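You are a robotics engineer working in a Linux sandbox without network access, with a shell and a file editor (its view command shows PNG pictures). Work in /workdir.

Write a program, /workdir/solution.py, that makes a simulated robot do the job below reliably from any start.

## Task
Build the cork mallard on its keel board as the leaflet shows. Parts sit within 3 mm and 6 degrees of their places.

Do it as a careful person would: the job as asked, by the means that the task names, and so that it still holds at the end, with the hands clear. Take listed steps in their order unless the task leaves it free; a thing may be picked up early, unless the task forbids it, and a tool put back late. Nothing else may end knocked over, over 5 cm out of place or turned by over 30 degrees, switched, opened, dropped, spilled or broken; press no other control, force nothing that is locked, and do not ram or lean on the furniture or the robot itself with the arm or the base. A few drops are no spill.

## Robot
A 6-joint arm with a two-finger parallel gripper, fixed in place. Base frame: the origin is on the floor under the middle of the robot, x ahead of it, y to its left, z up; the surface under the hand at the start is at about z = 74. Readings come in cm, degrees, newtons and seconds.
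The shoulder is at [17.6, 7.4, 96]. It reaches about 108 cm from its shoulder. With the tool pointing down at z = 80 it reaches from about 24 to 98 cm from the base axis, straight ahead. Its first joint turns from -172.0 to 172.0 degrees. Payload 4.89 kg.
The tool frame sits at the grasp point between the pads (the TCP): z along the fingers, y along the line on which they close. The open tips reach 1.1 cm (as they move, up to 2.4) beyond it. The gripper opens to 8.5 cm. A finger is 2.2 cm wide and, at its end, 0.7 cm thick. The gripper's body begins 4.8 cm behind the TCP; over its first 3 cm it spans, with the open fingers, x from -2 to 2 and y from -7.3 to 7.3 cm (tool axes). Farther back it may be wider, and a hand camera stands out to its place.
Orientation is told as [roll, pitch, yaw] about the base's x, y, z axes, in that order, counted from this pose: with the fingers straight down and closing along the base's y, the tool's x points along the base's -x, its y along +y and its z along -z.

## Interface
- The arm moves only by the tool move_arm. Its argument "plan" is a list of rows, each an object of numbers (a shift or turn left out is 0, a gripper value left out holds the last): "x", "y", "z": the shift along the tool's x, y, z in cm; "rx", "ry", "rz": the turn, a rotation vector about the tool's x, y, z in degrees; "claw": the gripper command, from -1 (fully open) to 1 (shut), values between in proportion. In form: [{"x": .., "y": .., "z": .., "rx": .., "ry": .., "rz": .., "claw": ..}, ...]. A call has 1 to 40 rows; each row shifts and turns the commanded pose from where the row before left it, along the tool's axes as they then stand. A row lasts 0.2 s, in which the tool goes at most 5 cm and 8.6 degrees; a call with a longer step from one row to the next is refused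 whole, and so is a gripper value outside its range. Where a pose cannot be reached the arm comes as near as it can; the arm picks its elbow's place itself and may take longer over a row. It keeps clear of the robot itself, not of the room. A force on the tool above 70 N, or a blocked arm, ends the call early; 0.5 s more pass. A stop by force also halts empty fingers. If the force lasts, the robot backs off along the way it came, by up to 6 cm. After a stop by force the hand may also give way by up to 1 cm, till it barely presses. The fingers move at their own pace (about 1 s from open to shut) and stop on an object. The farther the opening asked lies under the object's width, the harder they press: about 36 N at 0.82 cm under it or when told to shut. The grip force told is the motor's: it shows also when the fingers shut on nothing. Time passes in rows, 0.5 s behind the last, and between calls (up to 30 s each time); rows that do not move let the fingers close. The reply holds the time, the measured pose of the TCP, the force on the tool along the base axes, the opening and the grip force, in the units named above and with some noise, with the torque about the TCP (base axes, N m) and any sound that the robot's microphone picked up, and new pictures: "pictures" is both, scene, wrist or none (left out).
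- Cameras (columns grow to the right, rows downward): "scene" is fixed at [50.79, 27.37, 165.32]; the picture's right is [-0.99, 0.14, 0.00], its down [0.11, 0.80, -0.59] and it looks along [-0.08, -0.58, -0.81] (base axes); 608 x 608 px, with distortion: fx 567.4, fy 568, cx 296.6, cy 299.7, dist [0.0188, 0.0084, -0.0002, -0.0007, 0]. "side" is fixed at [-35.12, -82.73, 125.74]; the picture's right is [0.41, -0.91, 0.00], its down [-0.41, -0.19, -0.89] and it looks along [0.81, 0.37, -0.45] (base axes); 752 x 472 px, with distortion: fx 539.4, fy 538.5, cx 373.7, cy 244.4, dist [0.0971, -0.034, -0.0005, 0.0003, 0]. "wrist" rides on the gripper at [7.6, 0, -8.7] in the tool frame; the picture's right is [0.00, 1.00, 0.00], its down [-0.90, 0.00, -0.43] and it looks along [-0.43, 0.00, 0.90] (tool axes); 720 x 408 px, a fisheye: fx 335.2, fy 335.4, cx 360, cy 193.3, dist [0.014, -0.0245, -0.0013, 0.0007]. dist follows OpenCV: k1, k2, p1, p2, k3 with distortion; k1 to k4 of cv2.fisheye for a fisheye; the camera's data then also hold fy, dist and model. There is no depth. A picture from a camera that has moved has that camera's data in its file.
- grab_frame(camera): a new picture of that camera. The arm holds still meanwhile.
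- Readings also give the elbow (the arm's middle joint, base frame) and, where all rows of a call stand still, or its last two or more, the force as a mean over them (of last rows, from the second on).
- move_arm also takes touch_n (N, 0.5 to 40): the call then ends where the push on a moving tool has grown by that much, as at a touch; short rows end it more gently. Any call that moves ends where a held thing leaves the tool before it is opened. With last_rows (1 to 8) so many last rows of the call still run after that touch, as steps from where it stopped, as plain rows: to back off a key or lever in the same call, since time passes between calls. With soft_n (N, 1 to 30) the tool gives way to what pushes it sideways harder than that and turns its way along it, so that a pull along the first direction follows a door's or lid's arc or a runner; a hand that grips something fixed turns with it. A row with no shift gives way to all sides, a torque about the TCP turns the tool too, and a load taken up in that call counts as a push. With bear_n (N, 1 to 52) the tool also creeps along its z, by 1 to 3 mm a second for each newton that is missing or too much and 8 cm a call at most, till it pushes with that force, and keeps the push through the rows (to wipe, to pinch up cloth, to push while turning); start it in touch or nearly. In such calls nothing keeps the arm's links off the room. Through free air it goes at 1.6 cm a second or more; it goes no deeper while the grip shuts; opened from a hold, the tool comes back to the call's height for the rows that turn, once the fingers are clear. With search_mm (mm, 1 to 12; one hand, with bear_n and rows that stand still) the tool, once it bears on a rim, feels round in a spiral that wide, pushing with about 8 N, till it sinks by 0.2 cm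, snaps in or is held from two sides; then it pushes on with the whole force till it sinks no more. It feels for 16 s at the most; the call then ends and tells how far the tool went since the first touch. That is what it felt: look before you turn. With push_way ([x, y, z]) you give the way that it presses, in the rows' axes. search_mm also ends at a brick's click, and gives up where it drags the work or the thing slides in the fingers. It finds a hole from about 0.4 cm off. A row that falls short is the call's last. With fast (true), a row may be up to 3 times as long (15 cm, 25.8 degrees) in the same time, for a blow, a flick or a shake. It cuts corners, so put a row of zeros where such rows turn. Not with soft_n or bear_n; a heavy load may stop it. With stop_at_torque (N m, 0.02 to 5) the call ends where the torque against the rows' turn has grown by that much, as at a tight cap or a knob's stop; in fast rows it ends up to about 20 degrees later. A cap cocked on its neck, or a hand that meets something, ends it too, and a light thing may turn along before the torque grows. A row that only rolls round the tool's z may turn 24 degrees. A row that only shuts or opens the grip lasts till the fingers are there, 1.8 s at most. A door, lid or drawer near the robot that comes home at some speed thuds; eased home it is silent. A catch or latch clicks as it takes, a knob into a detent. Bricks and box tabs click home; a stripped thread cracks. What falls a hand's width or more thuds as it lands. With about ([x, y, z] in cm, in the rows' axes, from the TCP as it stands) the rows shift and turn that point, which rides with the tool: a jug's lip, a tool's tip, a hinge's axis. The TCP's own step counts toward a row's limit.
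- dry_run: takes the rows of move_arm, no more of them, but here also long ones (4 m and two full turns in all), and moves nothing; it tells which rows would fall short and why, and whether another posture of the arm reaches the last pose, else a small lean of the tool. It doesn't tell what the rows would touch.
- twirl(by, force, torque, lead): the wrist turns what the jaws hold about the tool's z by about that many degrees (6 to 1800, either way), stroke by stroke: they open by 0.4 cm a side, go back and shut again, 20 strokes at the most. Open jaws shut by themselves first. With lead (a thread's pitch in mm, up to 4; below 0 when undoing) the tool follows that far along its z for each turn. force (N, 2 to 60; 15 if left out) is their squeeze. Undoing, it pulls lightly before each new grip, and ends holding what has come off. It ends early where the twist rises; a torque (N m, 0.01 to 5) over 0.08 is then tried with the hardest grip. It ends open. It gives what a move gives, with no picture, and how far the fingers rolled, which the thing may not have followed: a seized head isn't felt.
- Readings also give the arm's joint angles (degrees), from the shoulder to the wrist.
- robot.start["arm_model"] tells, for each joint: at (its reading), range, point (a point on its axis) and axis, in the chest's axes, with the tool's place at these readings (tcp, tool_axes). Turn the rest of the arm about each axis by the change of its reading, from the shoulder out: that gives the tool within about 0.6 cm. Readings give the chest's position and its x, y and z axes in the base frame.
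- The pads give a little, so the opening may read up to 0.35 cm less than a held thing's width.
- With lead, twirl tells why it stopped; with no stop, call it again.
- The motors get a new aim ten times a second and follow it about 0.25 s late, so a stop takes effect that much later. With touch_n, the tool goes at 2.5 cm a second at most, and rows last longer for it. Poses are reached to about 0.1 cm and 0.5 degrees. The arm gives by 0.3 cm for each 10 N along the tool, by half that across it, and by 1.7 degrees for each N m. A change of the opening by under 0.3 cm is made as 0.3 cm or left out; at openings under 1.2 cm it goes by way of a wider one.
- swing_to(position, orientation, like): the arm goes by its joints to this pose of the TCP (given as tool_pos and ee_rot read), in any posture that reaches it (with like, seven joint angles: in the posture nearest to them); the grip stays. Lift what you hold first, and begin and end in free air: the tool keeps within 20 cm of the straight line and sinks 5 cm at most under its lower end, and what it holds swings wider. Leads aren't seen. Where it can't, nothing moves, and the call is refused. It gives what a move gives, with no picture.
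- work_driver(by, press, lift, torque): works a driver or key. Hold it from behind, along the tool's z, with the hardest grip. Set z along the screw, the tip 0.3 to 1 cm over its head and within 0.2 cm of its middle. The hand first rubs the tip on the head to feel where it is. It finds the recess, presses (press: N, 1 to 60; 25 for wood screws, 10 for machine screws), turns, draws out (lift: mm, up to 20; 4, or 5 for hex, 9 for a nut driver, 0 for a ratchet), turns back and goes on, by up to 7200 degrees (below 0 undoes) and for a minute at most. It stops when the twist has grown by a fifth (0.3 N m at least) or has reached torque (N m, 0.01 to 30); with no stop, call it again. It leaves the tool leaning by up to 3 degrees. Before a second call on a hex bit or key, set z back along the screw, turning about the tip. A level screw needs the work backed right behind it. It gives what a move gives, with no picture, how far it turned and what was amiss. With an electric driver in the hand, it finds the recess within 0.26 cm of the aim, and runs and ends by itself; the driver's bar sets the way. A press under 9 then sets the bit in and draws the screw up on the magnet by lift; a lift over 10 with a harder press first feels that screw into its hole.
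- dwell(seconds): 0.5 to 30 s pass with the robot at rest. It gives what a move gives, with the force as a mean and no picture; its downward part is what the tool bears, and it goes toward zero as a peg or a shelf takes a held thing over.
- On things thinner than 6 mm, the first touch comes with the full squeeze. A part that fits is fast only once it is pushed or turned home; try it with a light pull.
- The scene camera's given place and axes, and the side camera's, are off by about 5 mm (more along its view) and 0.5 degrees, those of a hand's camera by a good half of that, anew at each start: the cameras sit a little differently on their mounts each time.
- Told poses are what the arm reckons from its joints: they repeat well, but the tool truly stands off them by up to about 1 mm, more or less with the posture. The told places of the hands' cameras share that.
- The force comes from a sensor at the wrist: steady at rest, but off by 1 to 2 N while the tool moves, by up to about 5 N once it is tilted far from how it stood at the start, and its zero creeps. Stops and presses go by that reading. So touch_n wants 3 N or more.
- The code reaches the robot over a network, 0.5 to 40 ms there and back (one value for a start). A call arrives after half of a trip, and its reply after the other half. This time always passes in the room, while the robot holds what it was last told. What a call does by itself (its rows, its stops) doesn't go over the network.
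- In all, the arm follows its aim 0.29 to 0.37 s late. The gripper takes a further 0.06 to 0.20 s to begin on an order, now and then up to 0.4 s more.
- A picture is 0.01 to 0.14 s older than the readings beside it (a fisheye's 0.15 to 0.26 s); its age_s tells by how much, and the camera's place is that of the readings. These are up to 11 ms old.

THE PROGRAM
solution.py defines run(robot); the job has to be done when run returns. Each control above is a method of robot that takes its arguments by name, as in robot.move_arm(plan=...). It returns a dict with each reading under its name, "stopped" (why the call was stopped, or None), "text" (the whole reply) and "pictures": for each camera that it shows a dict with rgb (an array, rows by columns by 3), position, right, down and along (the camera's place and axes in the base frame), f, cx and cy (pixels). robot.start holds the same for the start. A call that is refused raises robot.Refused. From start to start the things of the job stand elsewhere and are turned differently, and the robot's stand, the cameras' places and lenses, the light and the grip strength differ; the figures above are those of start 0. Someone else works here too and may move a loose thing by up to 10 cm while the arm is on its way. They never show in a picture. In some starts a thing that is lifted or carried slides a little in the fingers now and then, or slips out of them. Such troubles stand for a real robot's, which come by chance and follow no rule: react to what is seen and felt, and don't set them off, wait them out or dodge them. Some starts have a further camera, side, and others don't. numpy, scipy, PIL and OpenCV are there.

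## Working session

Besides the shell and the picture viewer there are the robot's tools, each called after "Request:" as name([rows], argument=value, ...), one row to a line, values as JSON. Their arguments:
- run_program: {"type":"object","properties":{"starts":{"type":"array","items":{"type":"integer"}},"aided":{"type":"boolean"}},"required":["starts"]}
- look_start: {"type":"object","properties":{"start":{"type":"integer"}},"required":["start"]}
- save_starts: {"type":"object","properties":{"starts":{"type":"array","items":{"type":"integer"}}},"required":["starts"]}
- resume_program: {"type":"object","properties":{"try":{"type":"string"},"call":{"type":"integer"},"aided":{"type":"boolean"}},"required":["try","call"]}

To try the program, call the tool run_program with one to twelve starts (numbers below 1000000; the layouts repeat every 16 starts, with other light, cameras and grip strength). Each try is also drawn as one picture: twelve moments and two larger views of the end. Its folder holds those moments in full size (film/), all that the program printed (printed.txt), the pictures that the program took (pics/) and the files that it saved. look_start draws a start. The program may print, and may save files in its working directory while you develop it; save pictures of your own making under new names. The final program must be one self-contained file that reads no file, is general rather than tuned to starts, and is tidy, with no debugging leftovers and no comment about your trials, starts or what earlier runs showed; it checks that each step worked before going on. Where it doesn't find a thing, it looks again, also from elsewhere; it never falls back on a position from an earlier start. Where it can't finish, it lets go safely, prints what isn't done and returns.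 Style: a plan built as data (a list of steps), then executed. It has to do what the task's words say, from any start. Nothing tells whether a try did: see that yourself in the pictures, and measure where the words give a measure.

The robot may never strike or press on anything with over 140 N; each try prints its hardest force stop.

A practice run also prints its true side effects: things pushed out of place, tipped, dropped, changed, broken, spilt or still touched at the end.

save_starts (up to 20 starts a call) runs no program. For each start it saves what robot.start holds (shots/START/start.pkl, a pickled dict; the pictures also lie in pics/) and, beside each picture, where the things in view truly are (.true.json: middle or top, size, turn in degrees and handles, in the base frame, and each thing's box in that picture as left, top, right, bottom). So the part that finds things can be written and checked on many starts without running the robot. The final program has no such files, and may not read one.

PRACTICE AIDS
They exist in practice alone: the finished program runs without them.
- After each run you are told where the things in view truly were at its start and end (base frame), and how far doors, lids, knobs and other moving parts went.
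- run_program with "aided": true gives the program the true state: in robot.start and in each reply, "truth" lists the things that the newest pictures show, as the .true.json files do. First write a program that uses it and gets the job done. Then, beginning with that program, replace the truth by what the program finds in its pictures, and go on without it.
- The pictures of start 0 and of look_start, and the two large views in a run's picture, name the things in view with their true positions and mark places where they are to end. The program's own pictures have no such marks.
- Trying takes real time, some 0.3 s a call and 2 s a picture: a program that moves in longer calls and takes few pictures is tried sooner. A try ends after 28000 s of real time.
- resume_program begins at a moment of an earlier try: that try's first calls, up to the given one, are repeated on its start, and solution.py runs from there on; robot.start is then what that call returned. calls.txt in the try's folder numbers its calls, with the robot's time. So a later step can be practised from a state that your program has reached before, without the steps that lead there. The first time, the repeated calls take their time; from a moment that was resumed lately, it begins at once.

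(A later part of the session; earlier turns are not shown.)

View /workdir/runs/002_start4/pics/000_scene.png

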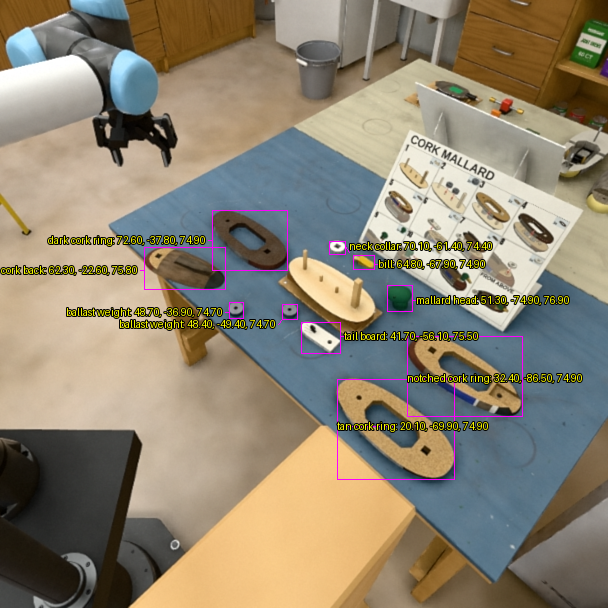

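```bash
cd /workdir; cat shots/1/pics/000_scene.true.json; echo;  cat shots/4/pics/000_scene.true.json; python3 -c "
import cv2,numpy as np
im=cv2.imread('shots/2/pics/000_scene.png')[90:340,0:250]
a=cv2.resize(im,None,fx=4,fy=4,interpolation=cv2.INTER_CUBIC)
cv2.imwrite('v/a.png',a)
"
```

```text
{"time_s": 0.0, "things": [{"name": "ballast weight", "centre": [81.6, -41.9, 74.7], "size": [3.4, 3.2, 1.4], "yaw": 101.0, "tilt": 0, "foot_top_z": [74.0, 75.4], "box": [142, 359, 163, 379]}, {"name": "ballast weight", "centre": [72.5, -44.8, 74.7], "size": [3.4, 3.2, 1.4], "yaw": 148.0, "tilt": 0, "foot_top_z": [74.0, 75.4], "box": [180, 326, 200, 345]}, {"name": "tan cork ring", "centre": [27.1, -61.5, 74.9], "size": [25.7, 11.1, 1.8], "yaw": -135.0, "tilt": 0, "foot_top_z": [74.0, 75.8], "box": [303, 166, 354, 239]}, {"name": "dark cork ring", "centre": [81.8, -27.4, 74.9], "size": [26.0, 11.2, 1.7], "yaw": -137.0, "tilt": 0, "foot_top_z": [74.0, 75.7], "box": [145, 362, 234, 508]}, {"name": "notched cork ring", "centre": [38.3, -78.0, 74.9], "size": [25.1, 10.8, 1.7], "yaw": -148.0, "tilt": 0, "foot_top_z": [74.0, 75.7], "box": [217, 155, 283, 219]}, {"name": "tail board", "centre": [44.2, -41.0, 75.5], "size": [9.4, 3.6, 3.0], "yaw": 120.0, "tilt": 0, "foot_top_z": [74.0, 77.0], "box": [301, 274, 348, 299]}, {"name": "cork back", "centre": [71.1, -13.3, 75.8], "size": [22.3, 9.6, 3.6], "yaw": 17.0, "tilt": 0, "foot_top_z": [74.0, 77.6], "box": [237, 408, 343, 525]}, {"name": "neck collar", "centre": [61.2, -28.1, 74.4], "size": [3.9, 3.9, 0.9], "yaw": 136.0, "tilt": 0, "foot_top_z": [74.0, 74.9], "box": [280, 356, 302, 377]}, {"name": "mallard head", "centre": [63.4, -61.9, 76.9], "size": [5.5, 3.9, 5.8], "yaw": 66.0, "tilt": 0, "foot_top_z": [74.0, 79.8], "box": [177, 241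, 198, 270]}, {"name": "bill", "centre": [68.3, -55.3, 74.9], "size": [5.5, 2.1, 1.8], "yaw": -78.0, "tilt": 0, "foot_top_z": [74.0, 75.8], "box": [173, 285, 194, 301]}]}
{"time_s": 0.0, "things": [{"name": "ballast weight", "centre": [48.7, -36.9, 74.7], "size": [3.4, 3.2, 1.4], "yaw": 160.0, "tilt": 0, "foot_top_z": [74.0, 75.4], "box": [229, 302, 243, 318]}, {"name": "ballast weight", "centre": [48.4, -49.4, 74.7], "size": [3.4, 3.2, 1.4], "yaw": 169.0, "tilt": 0, "foot_top_z": [74.0, 75.4], "box": [282, 304, 297, 319]}, {"name": "tan cork ring", "centre": [20.1, -69.9, 74.9], "size": [25.7, 11.1, 1.8], "yaw": -133.0, "tilt": 0, "foot_top_z": [74.0, 75.8], "box": [337, 379, 454, 479]}, {"name": "dark cork ring", "centre": [72.6, -37.8, 74.9], "size": [26.0, 11.2, 1.7], "yaw": -136.0, "tilt": 0, "foot_top_z": [74.0, 75.7], "box": [212, 210, 287, 270]}, {"name": "notched cork ring", "centre": [32.4, -86.5, 74.9], "size": [25.1, 10.8, 1.7], "yaw": 50.0, "tilt": 0, "foot_top_z": [74.0, 75.7], "box": [407, 336, 522, 416]}, {"name": "tail board", "centre": [41.7, -56.1, 75.5], "size": [9.4, 3.6, 3.0], "yaw": -129.0, "tilt": 0, "foot_top_z": [74.0, 77.0], "box": [301, 322, 340, 353]}, {"name": "cork back", "centre": [62.3, -22.6, 75.8], "size": [22.3, 9.6, 3.6], "yaw": 64.0, "tilt": 0, "foot_top_z": [74.0, 77.6], "box": [144, 247, 225, 289]}, {"name": "neck collar", "centre": [70.1, -61.4, 74.4], "size": [3.9, 3.9, 0.9], "yaw": -126.0, "tilt": 0, "foot_top_z": [74.0, 74.9], "box": [329, 241, 345, 254]}, {"name": "mallard head", "centre": [51.3, -74.9, 76.9], "size": [5.5, 3.9, 5.8], "yaw": 80.0, "tilt": 0, "foot_top_z": [74.0, 79.8], "box": [387, 285, 412, 311]}, {"name": "bill", "centre": [64.8, -67.9, 74.9], "size": [5.5, 2.1, 1.8], "yaw": -116.0, "tilt": 0, "foot_top_z":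 [74.0, 75.8], "box": [353, 255, 374, 269]}]}
```

View /workdir/v/a.png

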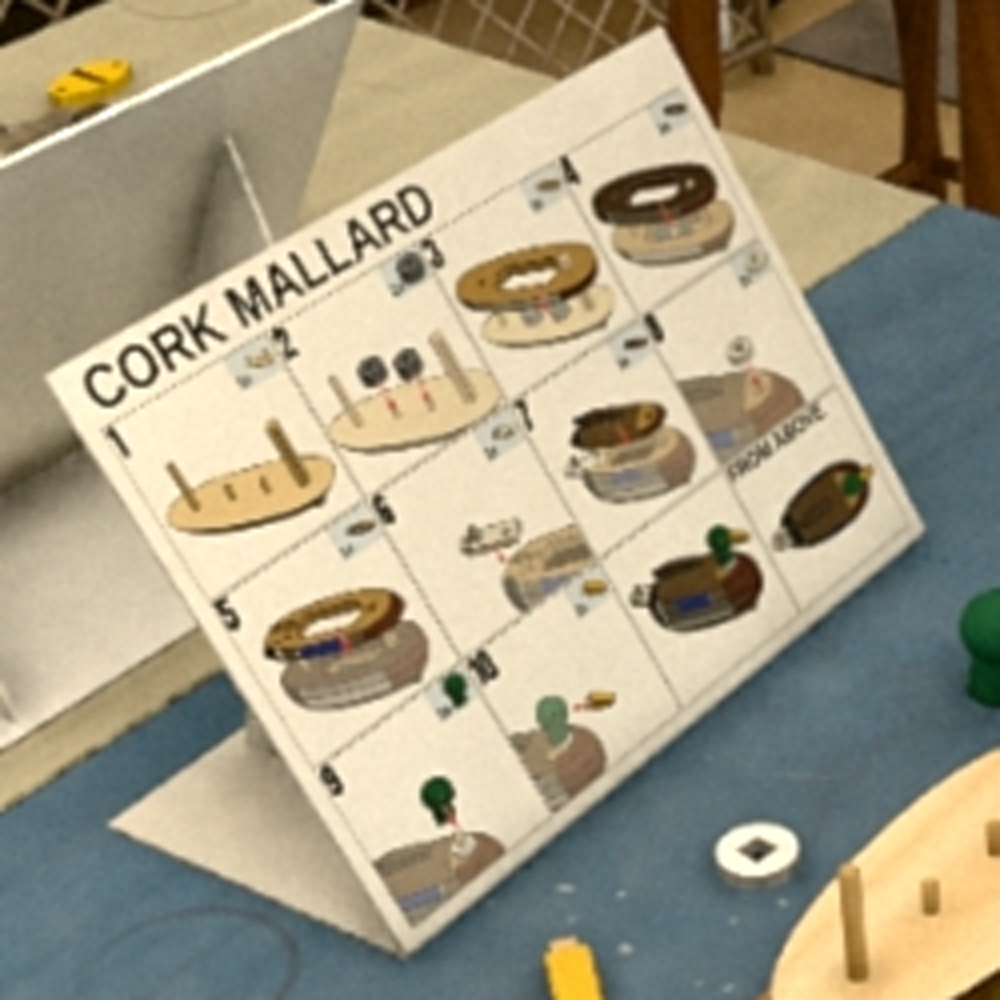

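```bash
cd /workdir; cat > cam.py <<'E'
import numpy as np, cv2, json, pickle
def load(path):
    c=json.load(open(path.replace('.png','.json')))
    c={k:(np.array(v,float) if isinstance(v,list) else v) for k,v in c.items()}
    c['rgb']=cv2.imread(path)[:,:,::-1].copy()
    return c
def axes(c): return np.array([c['right'],c['down'],c['along']],float)
def project(c,P):
    P=np.asarray(P,float); q=(P-c['position'])@axes(c).T
    d=c['dist']
    if c['model']=='fisheye':
        r=np.hypot(q[...,0],q[...,1]); t=np.arctan2(r,q[...,2]); t2=t*t
        s=t*(1+t2*(d[0]+t2*(d[1]+t2*(d[2]+t2*d[3]))))/np.maximum(r,1e-9)
        x,y=q[...,0]*s,q[...,1]*s
    else:
        a,b=q[...,0]/q[...,2],q[...,1]/q[...,2]; r2=a*a+b*b
        k=1+r2*(d[0]+r2*(d[1]+r2*d[4]))
        x=a*k+2*d[2]*a*b+d[3]*(r2+2*a*a); y=b*k+d[2]*(r2+2*b*b)+2*d[3]*a*b
    return np.stack([c['f']*x+c['cx'],c['fy']*y+c['cy']],-1)
def ray(c,uv):
    uv=np.asarray(uv,float); x=(uv[...,0]-c['cx'])/c['f']; y=(uv[...,1]-c['cy'])/c['fy']; d=c['dist']
    if c['model']=='fisheye':
        td=np.hypot(x,y); t=td.copy()
        for _ in range(20):
            t2=t*t; t=td/(1+t2*(d[0]+t2*(d[1]+t2*(d[2]+t2*d[3]))))
        s=np.sin(t)/np.maximum(td,1e-9); q=np.stack([x*s,y*s,np.cos(t)],-1)
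    else:
        a,b=x.copy(),y.copy()
        for _ in range(10):
            r2=a*a+b*b; k=1+r2*(d[0]+r2*(d[1]+r2*d[4]))
            a=(x-2*d[2]*a*b-d[3]*(r2+2*a*a))/k; b=(y-d[2]*(r2+2*b*b)-2*d[3]*a*b)/k
        q=np.stack([a,b,np.ones_like(a)],-1); q/=np.linalg.norm(q,axis=-1,keepdims=True)
    return q@axes(c)
def onplane(c,uv,z):
    r=ray(c,uv); return c['position']+r*((z-c['position'][2])/r[...,2])[...,None]
def tri(obs):
    A=np.zeros((3,3));b=np.zeros(3)
    for c,uv in obs:
        r=ray(c,np.array([uv],float))[0];M=np.eye(3)-np.outer(r,r);A+=M;b+=M@c['position']
    return np.linalg.solve(A,b)
def truth(i):
    T={}
    for c in ['scene','wrist','side']:
        for th in json.load(open(f'/workdir/shots/{i}/pics/000_{c}.true.json'))['things']:
            T[(th['name'],tuple(th['centre']))]=th
    return list(T.values())
E
python3 -c "
from cam import *
s=load('shots/0/pics/000_scene.png');d=load('shots/0/pics/000_side.png')
K=np.array([53,-44.5,74]);R=np.array([[-.7071,-.7071,0],[.7071,-.7071,0],[0,0,1]])
for p in onplane(s,[(57,300),(211,192)],74): print(p,R@(p-K))
p=tri([(s,(147,62)),(d,(627,136))]);print(p,R@(p-K))
for p in onplane(s,[(466,177),(235,82),(120,600)],74): print('table',p,R@(p-K))
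keel={0:(53,-44.5),1:(60.1,-44.5),2:(56.6,-48.1),3:(60.1,-44.5),4:(53,-58.7),5:(56.6,-48.1),6:(67.2,-44.5),7:(53,-51.6),8:(49.5,-48.1),9:(49.5,-55.2),10:(60.1,-44.5),11:(56.6,-41),12:(60.1,-44.5),13:(56.6,-48.1),14:(49.5,-55.2),15:(53,-44.5)}
out=[]
for i in range(16):
    s=load(f'shots/{i}/pics/000_scene.png')
    u,v=np.meshgrid(np.arange(-70,70,.25),np.arange(50,-35,-.25))
    P=np.array([*keel[i],74])+u[...,None]*R[0]+v[...,None]*R[1]
    m=project(s,P).astype(np.float32)
    im=cv2.remap(s['rgb'],m[...,0],m[...,1],cv2.INTER_LINEAR)
    cv2.drawMarker(im,(280,200),(255,0,0))
    out.append(im)
cv2.imwrite('v/a.png',np.vstack([np.hstack(out[4*k:4*k+4]) for k in range(4)])[:,:,::-1])
"
```

```text
[ 88.72117706 -44.7354842   74.        ] [-25.09193342  25.42495518   0.        ]
[ 57.06516132 -71.355424    74.        ] [16.11499474 21.86394588  0.        ]
[ 66.40228523 -83.85063021  99.62450603] [18.34807473 37.3015865  25.62450603]
table [ -2.6355912  -68.17833903  74.        ] [ 56.08288007 -22.59697301   0.        ]
table [  48.37281545 -113.66324203   74.        ] [52.17721063 45.63344624  0.        ]
table [73.9392557 10.6995401 74.       ] [-53.83774251 -24.2254471    0.        ]
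```

View /workdir/v/a.png

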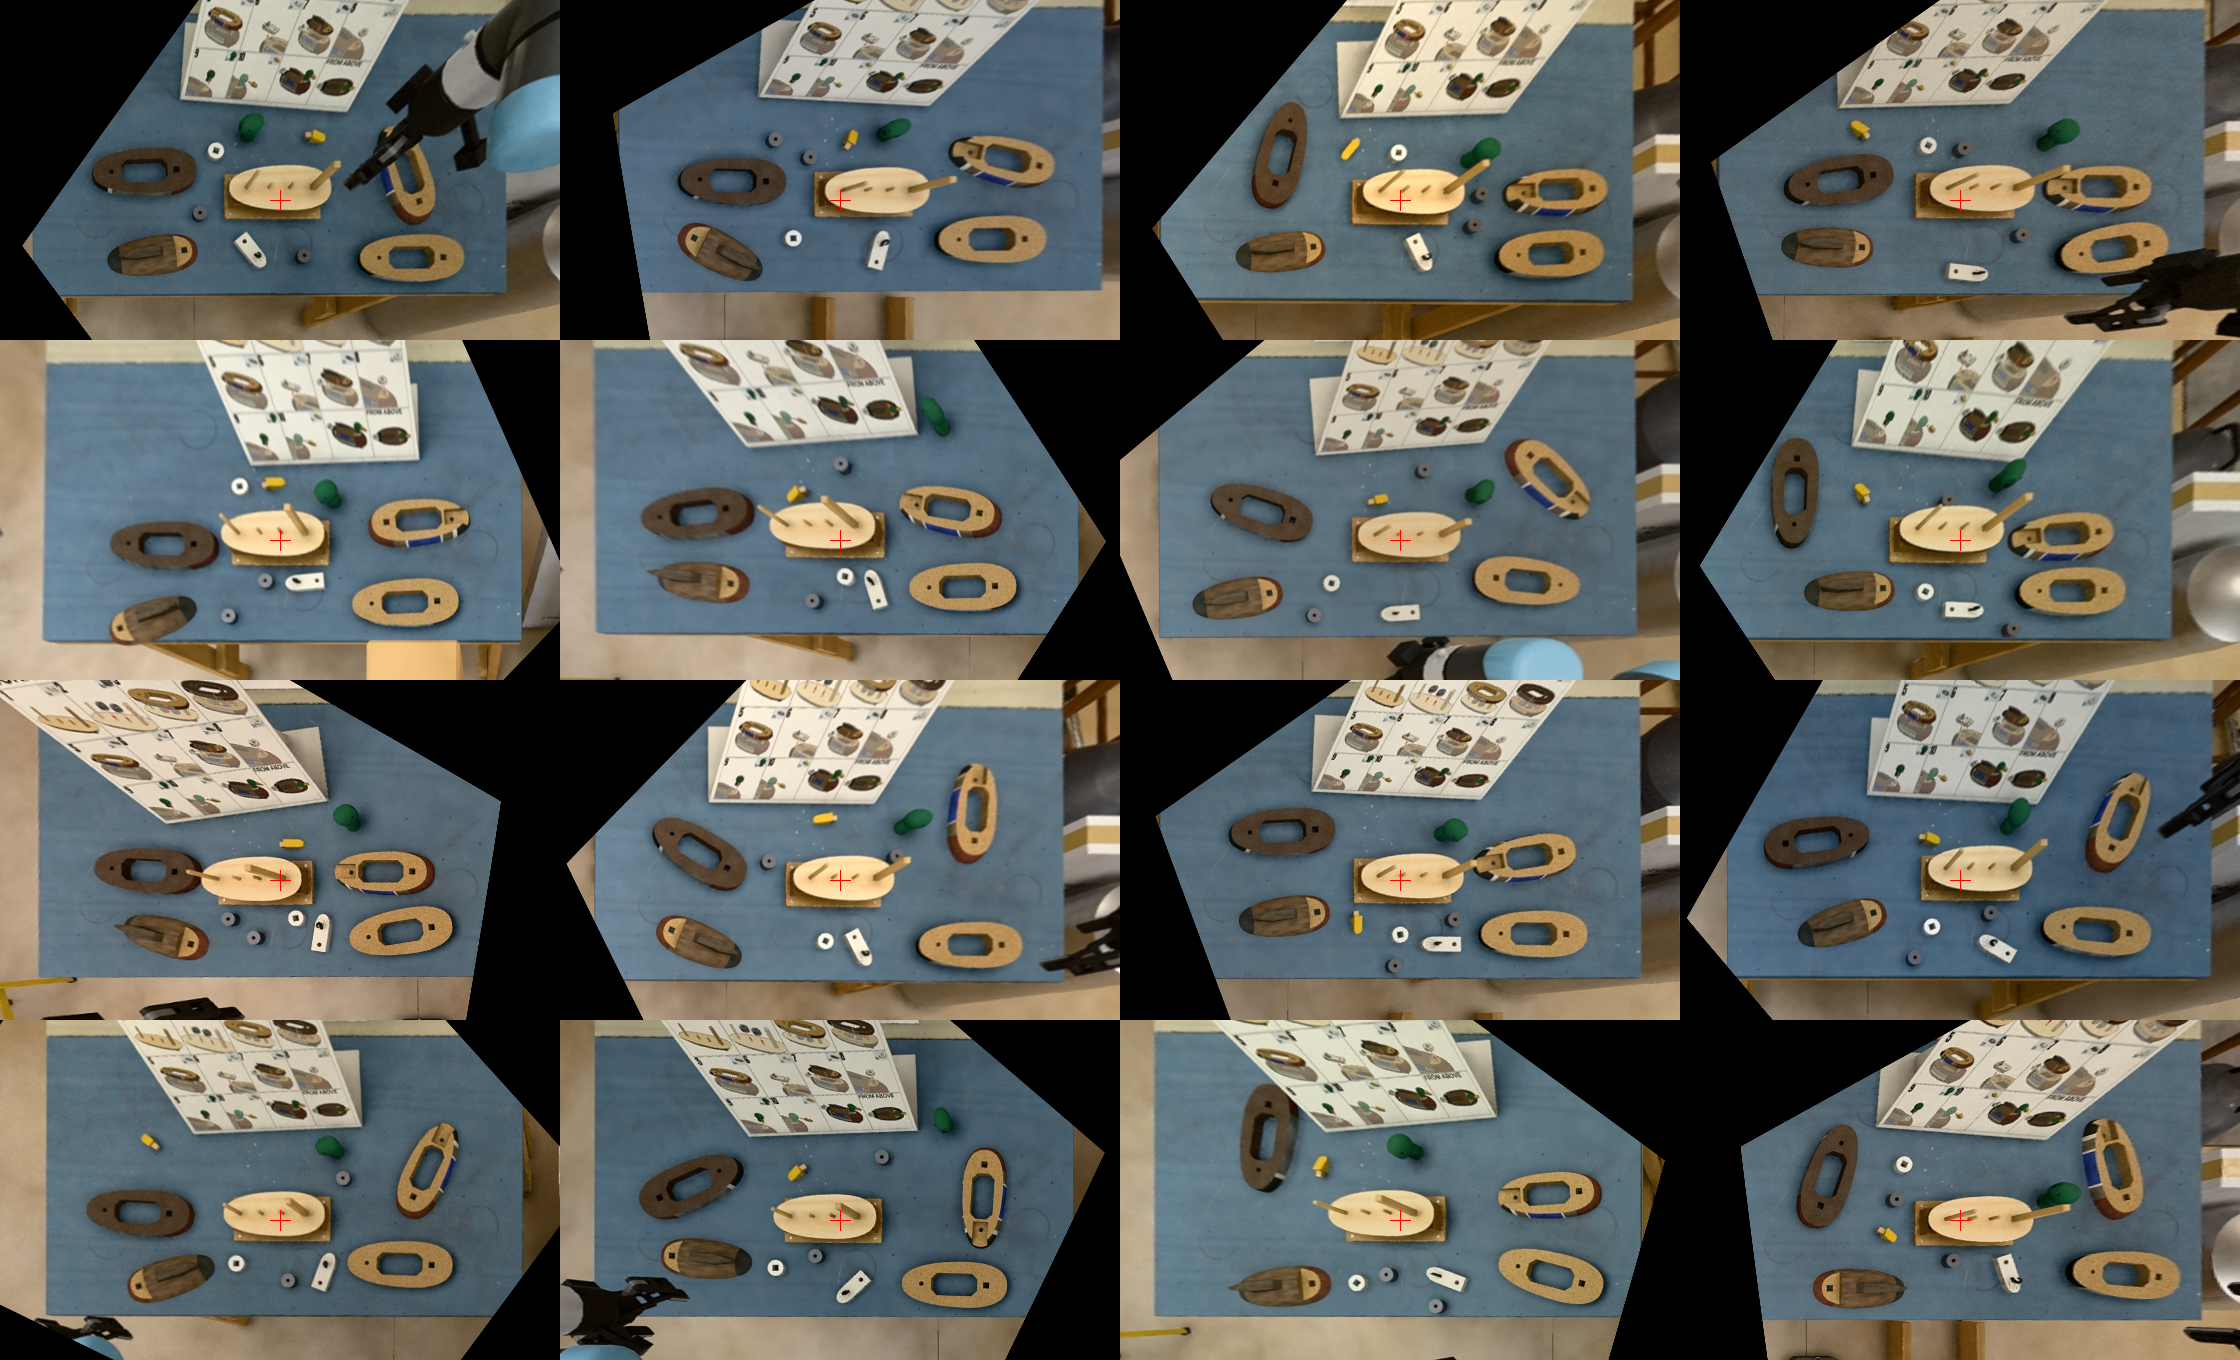

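```bash
cd /workdir; cat > lib0.py <<'E'
import numpy as np, json
from scipy.spatial.transform import Rotation as Rot
R0=np.diag([-1.,1,-1])
def rot(yaw,pitch=0,roll=0): return Rot.from_euler('xyz',[roll,pitch,yaw],degrees=True).as_matrix()@R0
class Arm:
    def __init__(s,robot):
        s.r=robot; s.take(robot.start); s.claw=-1
    def take(s,o):
        s.o=o; s.p=np.array(o['tool_pos']); e=o['ee_rot']; s.R=rot(e[2],e[1],e[0]); s.q=o['joint angles']
        return o
    def go(s,p,R=None,claw=None,step=4.,hold=2,pictures=None,**kw):
        p=np.array(p,float); R=s.R if R is None else R
        w=Rot.from_matrix(R@s.R.T).as_rotvec()
        n=max(1,int(np.ceil(max(np.linalg.norm(p-s.p)/step,np.degrees(np.linalg.norm(w))/8))))
        if claw is not None: s.claw=claw
        rows=[];Rc=s.R
        for i in range(n):
            d=Rc.T@(p-s.p)/n; r=Rc.T@w/n
            rows.append(dict(zip(['x','y','z','rx','ry','rz','claw'],map(float,[*d,*np.degrees(r),s.claw]))))
            Rc=Rc@Rot.from_rotvec(r).as_matrix()
        rows+=[{'claw':s.claw}]*hold
        if pictures: kw['pictures']=pictures
        o=s.take(s.r.move_arm(plan=rows,**kw))
        print('go',np.round(p,2),'->',o['tool_pos'],o['ee_rot'],'F',o['contact_force'],'w',o['gripper_width'],o['finger_force'],'q',o['joint angles'],o['stopped'],'t',o['clock'])
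        return o
E
cat lib0.py > solution.py; cat >> solution.py <<'E'
def run(robot):
    a=Arm(robot)
    T={}
    for t in robot.start['truth']: T.setdefault(t['name'],t)
    print(robot.start['truth'])
    K=np.array([53,-44.5,74]);Rk=np.array([[-.7071,-.7071,0],[.7071,-.7071,0],[0,0,1]]).T
    n=[0]
    def view(tag,target,yaw,tilt,dist,via=True):
        R=rot(yaw,-tilt)
        along=R@np.array([-.43,0,.903])
        cam=np.array(target)-along*dist
        p=cam-R@np.array([7.6,0,-8.7])
        if via:
            a.go([a.p[0],a.p[1],max(a.p[2],96)],hold=0)
            cur=a.o['ee_rot'][2]
            if abs(cur-yaw)>150: a.go([p[0],p[1],max(p[2],96)],rot((cur+yaw)/2),hold=0)
            a.go([p[0],p[1],max(p[2],96)],R,hold=0)
        o=a.go(p,R,pictures='wrist',hold=3)
        n[0]+=1; print('PIC',n[0],tag)
        return o
    for row,f in enumerate([.78,.47,.16]):
        for x in (-15,6):
            tgt=K+Rk@np.array([x,23.7+ -x*0.086+15.5*f,25.6*f])
            o=view(f'leaflet{row}{x}',tgt,-50,25,19,via=(row==0 and x==-15))
    print(o['text'])
    kc=K+np.array([0,0,7])
    for yaw in (-135,-90,-45,0,45):
        view(f'keel{yaw}',kc,yaw,0,22,via=False if yaw!=-135 else True)
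    view('keel side',kc,-45,35,22)
    view('keel side2',kc+Rk@np.array([7,0,0]),-45,35,18)
    for name in ['tan cork ring','notched cork ring','dark cork ring','cork back']:
        t=T[name];c=np.array(t['centre'])
        y=(t['yaw']+90+45+90)%180-90-45
        view(name+' top',c,y,-25,19)
        view(name+' side',c,y,20,19,via=False)
        y2=(t['yaw']+45+90)%180-90-45
        view(name+' end',c,y2,0,21)
    for name in ['tail board','ballast weight','neck collar','bill','mallard head']:
        t=T[name];c=np.array(t['centre'])
        for yaw in ((-135,-45,45) if name in ('tail board','bill','mallard head') else (-45,)):
            view(name+f' {yaw}',c,yaw,0,17 if name!='mallard head' else 19)
    a.go([a.p[0],a.p[1],100])
E
```

```text
(no output)
```

Request:
run_program(starts=[0], aided=true)

```text
start 0: the program ran to its end; ended at 175 s after 84 calls; force stops 0; side effects: none; picture: runs/003_start0/film.png
truly, at the start (base frame, cm): ballast weight middle [62.9, -28.4, 74.7], turned -105.0 degrees; ballast weight middle [37.1, -39.1, 74.7], turned 10.0 degrees; tan cork ring middle [17.7, -57.4, 74.9], turned -135.0 degrees; dark cork ring middle [79.8, -26.0, 74.9], turned -133.0 degrees; notched cork ring middle [33.2, -72.1, 74.9], turned 154.0 degrees; tail board middle [47.0, -31.1, 75.5], turned -7.0 degrees; cork back middle [64.0, -13.1, 75.8], turned -127.0 degrees; neck collar middle [71.0, -42.5, 74.4], turned 29.0 degrees; mallard head middle [68.5, -50.8, 76.9], turned 54.0 degrees; bill middle [55.8, -62.7, 74.9], turned -140.0 degrees; keel board middle [53.0, -44.5, 80.9], turned -135.0 degrees
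truly, at the end (base frame, cm): ballast weight middle [62.9, -28.4, 74.7], turned -105.0 degrees; ballast weight middle [37.1, -39.1, 74.7], turned 10.0 degrees; tan cork ring middle [17.7, -57.4, 74.9], turned -135.0 degrees; dark cork ring middle [79.8, -26.0, 74.9], turned -133.0 degrees; notched cork ring middle [33.2, -72.1, 74.9], turned 154.0 degrees; tail board middle [47.0, -31.1, 75.5], turned -7.0 degrees; cork back middle [64.0, -13.1, 75.8], turned -127.0 degrees; neck collar middle [71.0, -42.5, 74.4], turned 29.0 degrees; mallard head middle [68.5, -50.8, 76.9], turned 54.0 degrees; bill middle [55.8, -62.7, 74.9], turned -140.0 degrees; leaflet middle [76.7, -66.6, 87.3], turned -139.0 degrees; keel board middle [53.0, -44.5, 80.9], turned -135.0 degrees
 98.4, 90.0, -16.2] None t 143.1
go [ 56.01 -62.91  81.55] -> [55.94, -62.94, 81.48] [0.1, 0.0, -45.5] F [0.3, 0.5, -0.7] w 8.5 0.0 q [-61.2, 52.2, 0.0, 62.4, 114.6, 90.0, -15.7] None t 145.1
PIC 32 bill -45
go [ 55.94 -62.94  96.  ] -> [55.94, -62.88, 96.1] [0.0, 0.0, -45.5] F [0.3, 0.4, -0.6] w 8.5 0.1 q [-61.2, 45.6, 0.0, 52.4, 98.0, 90.0, -15.6] None t 146.5
go [ 56.01 -62.49  96.  ] -> [56.01, -62.48, 95.91] [0.1, 0.2, 45.0] F [0.0, 0.1, -0.9] w 8.5 0.0 q [-60.9, 45.2, 0.0, 53.3, 98.5, 90.2, -105.9] None t 149.5
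go [ 56.01 -62.49  81.55] -> [56.06, -62.51, 81.58] [0.1, 0.2, 45.0] F [-0.3, 0.7, -0.9] w 8.5 0.2 q [-60.9, 51.8, 0.0, 63.0, 114.8, 90.2, -105.9] None t 151.6
PIC 33 bill 45
go [ 56.06 -62.51  96.  ] -> [55.95, -62.44, 96.0] [0.0, 0.0, 45.0] F [0.5, 0.7, -0.6] w 8.5 0.1 q [-61.0, 45.1, 0.0, 53.4, 98.5, 90.0, -106.0] None t 153.0
go [ 68.9 -50.4  96. ] -> [68.96, -50.42, 95.95] [0.1, 0.1, -44.8] F [1.0, 1.1, -0.6] w 8.5 0.0 q [-48.3, 46.3, 0.0, 51.3, 97.5, 89.9, -3.5] None t 156.0
go [ 68.9 -50.4  96. ] -> [68.84, -50.42, 95.98] [0.3, 0.2, -135.0] F [0.3, 0.8, -1.3] w 8.5 0.2 q [-48.4, 45.9, 0.0, 52.1, 98.2, 89.8, 86.6] None t 159.0
go [ 68.9  -50.4   85.36] -> [68.86, -50.34, 85.34] [-0.1, -0.1, -134.9] F [0.1, 0.1, -0.2] w 8.5 0.0 q [-48.2, 50.3, 0.0, 59.9, 110.1, 90.1, 86.7] None t 160.8
PIC 34 mallard head -135
go [ 68.86 -50.34  96.  ] -> [68.86, -50.39, 95.94] [-0.2, -0.1, -134.9] F [0.5, 0.5, -0.7] w 8.5 0.1 q [-48.3, 46.2, 0.0, 51.5, 97.5, 90.1, 86.7] None t 162.1
go [ 68.1 -50.4  96. ] -> [68.1, -50.4, 95.99] [-0.2, -0.2, -45.2] F [0.3, 0.6, -1.0] w 8.5 0.0 q [-48.6, 44.9, 0.0, 53.7, 98.9, 90.2, -3.5] None t 165.1
go [ 68.1  -50.4   85.36] -> [68.14, -50.37, 85.39] [0.2, 0.2, -44.8] F [0.9, 0.5, -0.2] w 8.5 0.0 q [-48.7, 49.5, 0.0, 61.4, 110.7, 89.9, -3.9] None t 166.9
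PIC 35 mallard head -45
go [ 68.14 -50.37  96.  ] -> [68.1, -50.32, 96.03] [0.2, 0.2, -44.8] F [0.1, -0.1, -0.3] w 8.5 0.1 q [-48.7, 45.1, 0.0, 53.4, 98.3, 89.9, -3.9] None t 168.1
go [ 68.1 -51.2  96. ] -> [68.14, -51.24, 95.97] [0.2, 0.2, 44.8] F [0.5, 0.9, -0.5] w 8.5 0.1 q [-49.0, 46.1, 0.0, 51.6, 97.6, 90.2, -93.8] None t 171.3
go [ 68.1  -51.2   85.36] -> [68.14, -51.27, 85.38] [-0.3, -0.1, 44.7] F [0.5, 0.9, -0.2] w 8.5 0.0 q [-49.1, 50.1, 0.0, 60.5, 110.8, 89.9, -93.9] None t 173.1
PIC 36 mallard head 45
go [ 68.14 -51.27 100.  ] -> [68.12, -51.21, 100.01] [-0.3, -0.1, 44.7] F [0.7, 0.8, -1.1] w 8.5 0.1 q [-49.1, 45.1, 0.0, 47.6, 93.0, 89.9, -93.9] None t 174.9
```

```bash
cd /workdir; ls runs/003_start0 runs/003_start0/pics | head -30; grep PIC runs/003_start0/printed.txt | tr '\n' ';'; head -c 3000 runs/003_start0/printed.txt | tail -c 1400; grep -A14 '^clock' runs/003_start0/printed.txt; head -5 runs/003_start0/calls.txt | cut -c1-300
cat > mont.py <<'E'
import cv2,sys,glob,numpy as np
def mont(ims,cols,out,scale=1):
    ims=[cv2.resize(i,None,fx=scale,fy=scale,interpolation=cv2.INTER_CUBIC if scale>1 else cv2.INTER_AREA) if scale!=1 else i for i in ims]
    H=max(i.shape[0] for i in ims);W=max(i.shape[1] for i in ims)
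    ims=[cv2.copyMakeBorder(i,0,H-i.shape[0],0,W-i.shape[1],0) for i in ims]
    while len(ims)%cols: ims.append(np.zeros_like(ims[0]))
    cv2.imwrite(out,np.vstack([np.hstack(ims[k:k+cols]) for k in range(0,len(ims),cols)]))
E
python3 -c "
from mont import *
f=sorted(glob.glob('runs/003_start0/pics/*wrist.png'));print(len(f),f[:3])
f=f[-36:]
mont([cv2.imread(x)[:330,100:620] for x in f[:6]],2,'v/a.png',1.8)
"
```

```text
runs/003_start0:
calls.txt
film
film.png
pics
printed.txt
solution.py

runs/003_start0/pics:
000_scene.json
000_scene.png
000_side.json
000_side.png
000_wrist.json
000_wrist.png
003_wrist.json
003_wrist.png
005_wrist.json
005_wrist.png
006_wrist.json
006_wrist.png
007_wrist.json
007_wrist.png
009_wrist.json
009_wrist.png
010_wrist.json
010_wrist.png
014_wrist.json
014_wrist.png
015_wrist.json
PIC 1 leaflet0-15;PIC 2 leaflet06;PIC 3 leaflet1-15;PIC 4 leaflet16;PIC 5 leaflet2-15;PIC 6 leaflet26;PIC 7 keel-135;PIC 8 keel-90;PIC 9 keel-45;PIC 10 keel0;PIC 11 keel45;PIC 12 keel side;PIC 13 keel side2;PIC 14 tan cork ring top;PIC 15 tan cork ring side;PIC 16 tan cork ring end;PIC 17 notched cork ring top;PIC 18 notched cork ring side;PIC 19 notched cork ring end;PIC 20 dark cork ring top;PIC 21 dark cork ring side;PIC 22 dark cork ring end;PIC 23 cork back top;PIC 24 cork back side;PIC 25 cork back end;PIC 26 tail board -135;PIC 27 tail board -45;PIC 28 tail board 45;PIC 29 ballast weight -45;PIC 30 neck collar -45;PIC 31 bill -135;PIC 32 bill -45;PIC 33 bill 45;PIC 34 mallard head -135;PIC 35 mallard head -45;PIC 36 mallard head 45;5, 2.6, 0.0, 99.3, 102.0, 90.0, -57.5] None t 1.4
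go [ 87.2  -56.98 101.39] -> [86.32, -56.47, 101.41] [-0.3, -24.9, -48.7] F [0.3, 0.4, -1.0] w 8.5 0.1 q [-42.2, 71.1, 0.0, 5.1, 100.8, 93.0, 5.9] None t 4.9
go [ 87.2  -56.98 101.39] -> [86.32, -56.48, 101.43] [-0.3, -24.9, -48.6] F [0.3, 0.4, -1.3] w 8.5 0.1 q [-42.2, 71.0, 0.0, 5.1, 100.9, 93.0, 5.8] None t 5.7
PIC 1 leaflet0-15
go [ 71.07 -70.55 101.39] -> [70.96, -70.5, 101.31] [0.3, -25.0, -50.3] F [1.5, 0.0, -2.0] w 8.5 0.1 q [-56.1, 58.7, 0.0, 29.9, 113.4, 87.2, -5.2] None t 8.1
PIC 2 leaflet06
go [ 83.8  -53.58  93.46] -> [83.9, -53.63, 93.45] [0.0, -24.7, -50.2] F [0.4, 0.6, -1.5] w 8.5 0.1 q [-41.8, 58.3, 0.0, 42.1, 124.8, 93.5, 7.6] None t 10.5
PIC 3 leaflet1-15
go [ 67.67 -67.15  93.46] -> [67.64, -67.16, 93.44] [-0.1, -25.4, -50.0] F [1.0, 0.5, -0.9] w 8.5 0.1 q [-56.7, 51.3, 0.0, 55.8, 132.4, 87.2, -6.0] None t 12.9
PIC 4 leaflet16
go [ 80.4  -50.18  85.52] -> [80.34, -50.16, 85.55] [0.1, -24.7, -50.1] F [0.5, -0.5, -1.1] w 8.5 0.0 q [-41.7, 54.5, 0.0, 61.6, 140.6, 93.4, 7.6] None t 15.4
PIC 5 leaflet2-15
go [ 64.27 -63.76  85.52] -> [64.3, -63.76, 85.56] [-0.2, -25.1, -49.8] F [0.5, 0.3, -1.1] w 8.5 0.0 q [-57.3, 49.6, 0.0, 71.6, 146.1, 87.0, -6.8] None t 17.8
PIC 6 leaflet26
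clock: 17.8
tool_pos: [64.3, -63.76, 85.56]
ee_rot: [-0.2, -25.1, -49.8]
contact_force: [0.5, 0.3, -1.1]
mean force: [0.72, 0.09, -1.37]
ftclock: 17.8
tool_pos: [64.3, -63.76, 85.56]
ee_rot: [-0.2, -25.1, -49.8]
contact_force: [0.5, 0.3, -1.1]
mean force: [0.72, 0.09, -1.37]
ft_torque: [-0.07, 0.01, -0.01]
gripper_width: 8.5
finger_force: 0.0
joint angles: [-57.3, 49.6, 0.0, 71.6, 146.1, 87.0, -6.8]
elbow: [24.09, -26.91, 123.61]
joints allow a turn about the tool's z of: [180.0, -160.0]
chest position: [0.0, -0.02, 96.0]
chest axes: [[1.0, 0.0, 0.0], [0.0, 1.0, 0.0], [0.0, 0.0, 1.0]]
go [ 64.3  -63.76  96.  ] -> [64.3, -63.74, 95.97] [-0.2, -25.1, -49.8] F [1.3, 0.8, -1.1] w 8.5 0.0 q [-57.3, 43.1, 0.0, 66.8, 134.8, 87.0, -6.8] None t 19.0
go [ 54.32 -43.18  96.  ] -> [54.31, -43.27, 96.0] [0.0, 0.0, -135.2] F [0.5, 0.5, -0.7] w 8.5 0.0 q [-53.8, 23.8, 0.0, 88.2, 112.0, 90.0, 81.4] None t 22.1
1 1.4 s move_arm
2 4.9 s move_arm
3 5.7 s move_arm
4 8.1 s move_arm
5 10.5 s move_arm
37 ['runs/003_start0/pics/000_wrist.png', 'runs/003_start0/pics/003_wrist.png', 'runs/003_start0/pics/005_wrist.png']
```

View /workdir/v/a.png

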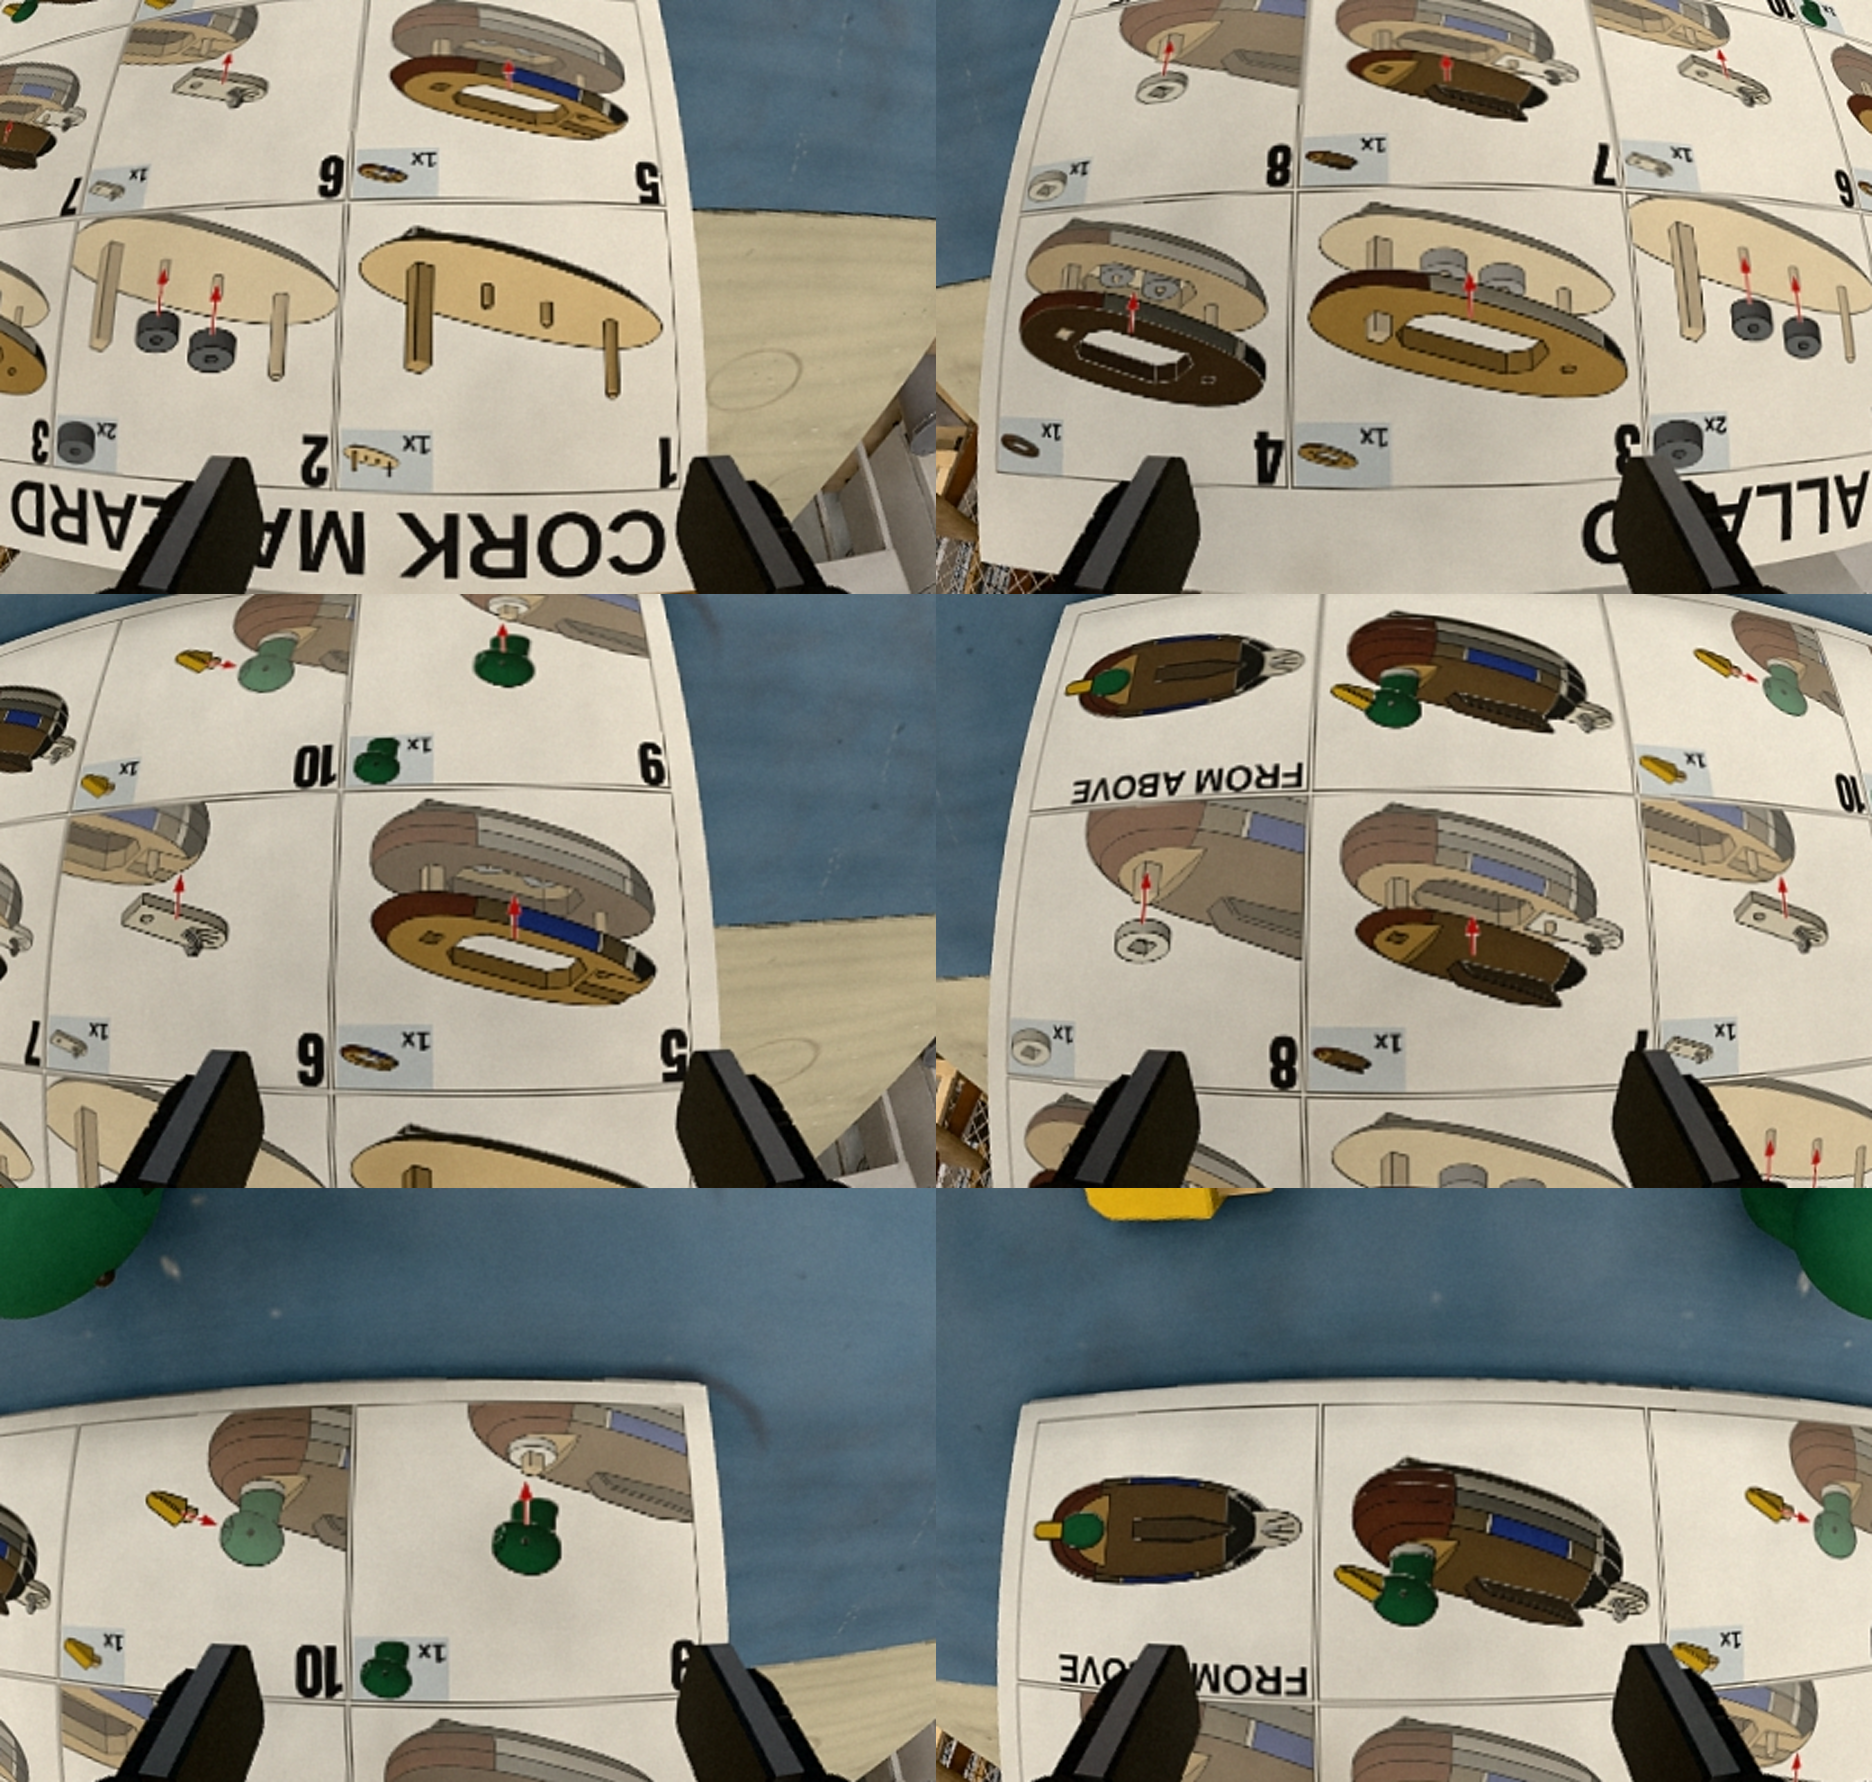

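```bash
cd /workdir; python3 -c "
from mont import *
f=sorted(glob.glob('runs/003_start0/pics/*wrist.png'))[-36:]
print([x[-13:-10] for x in f])
mont([cv2.imread(x)[:,60:660] for x in [f[i] for i in (6,8,9,10,11,12)]],2,'v/a.png',1.4)
mont([cv2.imread(x)[:,60:660] for x in f[13:25]],3,'v/b.png',1.1)
mont([cv2.imread(x)[110:280,270:450] for x in f[25:36]],4,'v/c.png',2.6)
"
```

```text
['003', '005', '006', '007', '009', '010', '014', '015', '017', '018', '019', '023', '027', '031', '032', '036', '040', '042', '046', '050', '051', '055', '059', '061', '065', '068', '072', '076', '080', '084', '088', '091', '095', '100', '104', '108']
```

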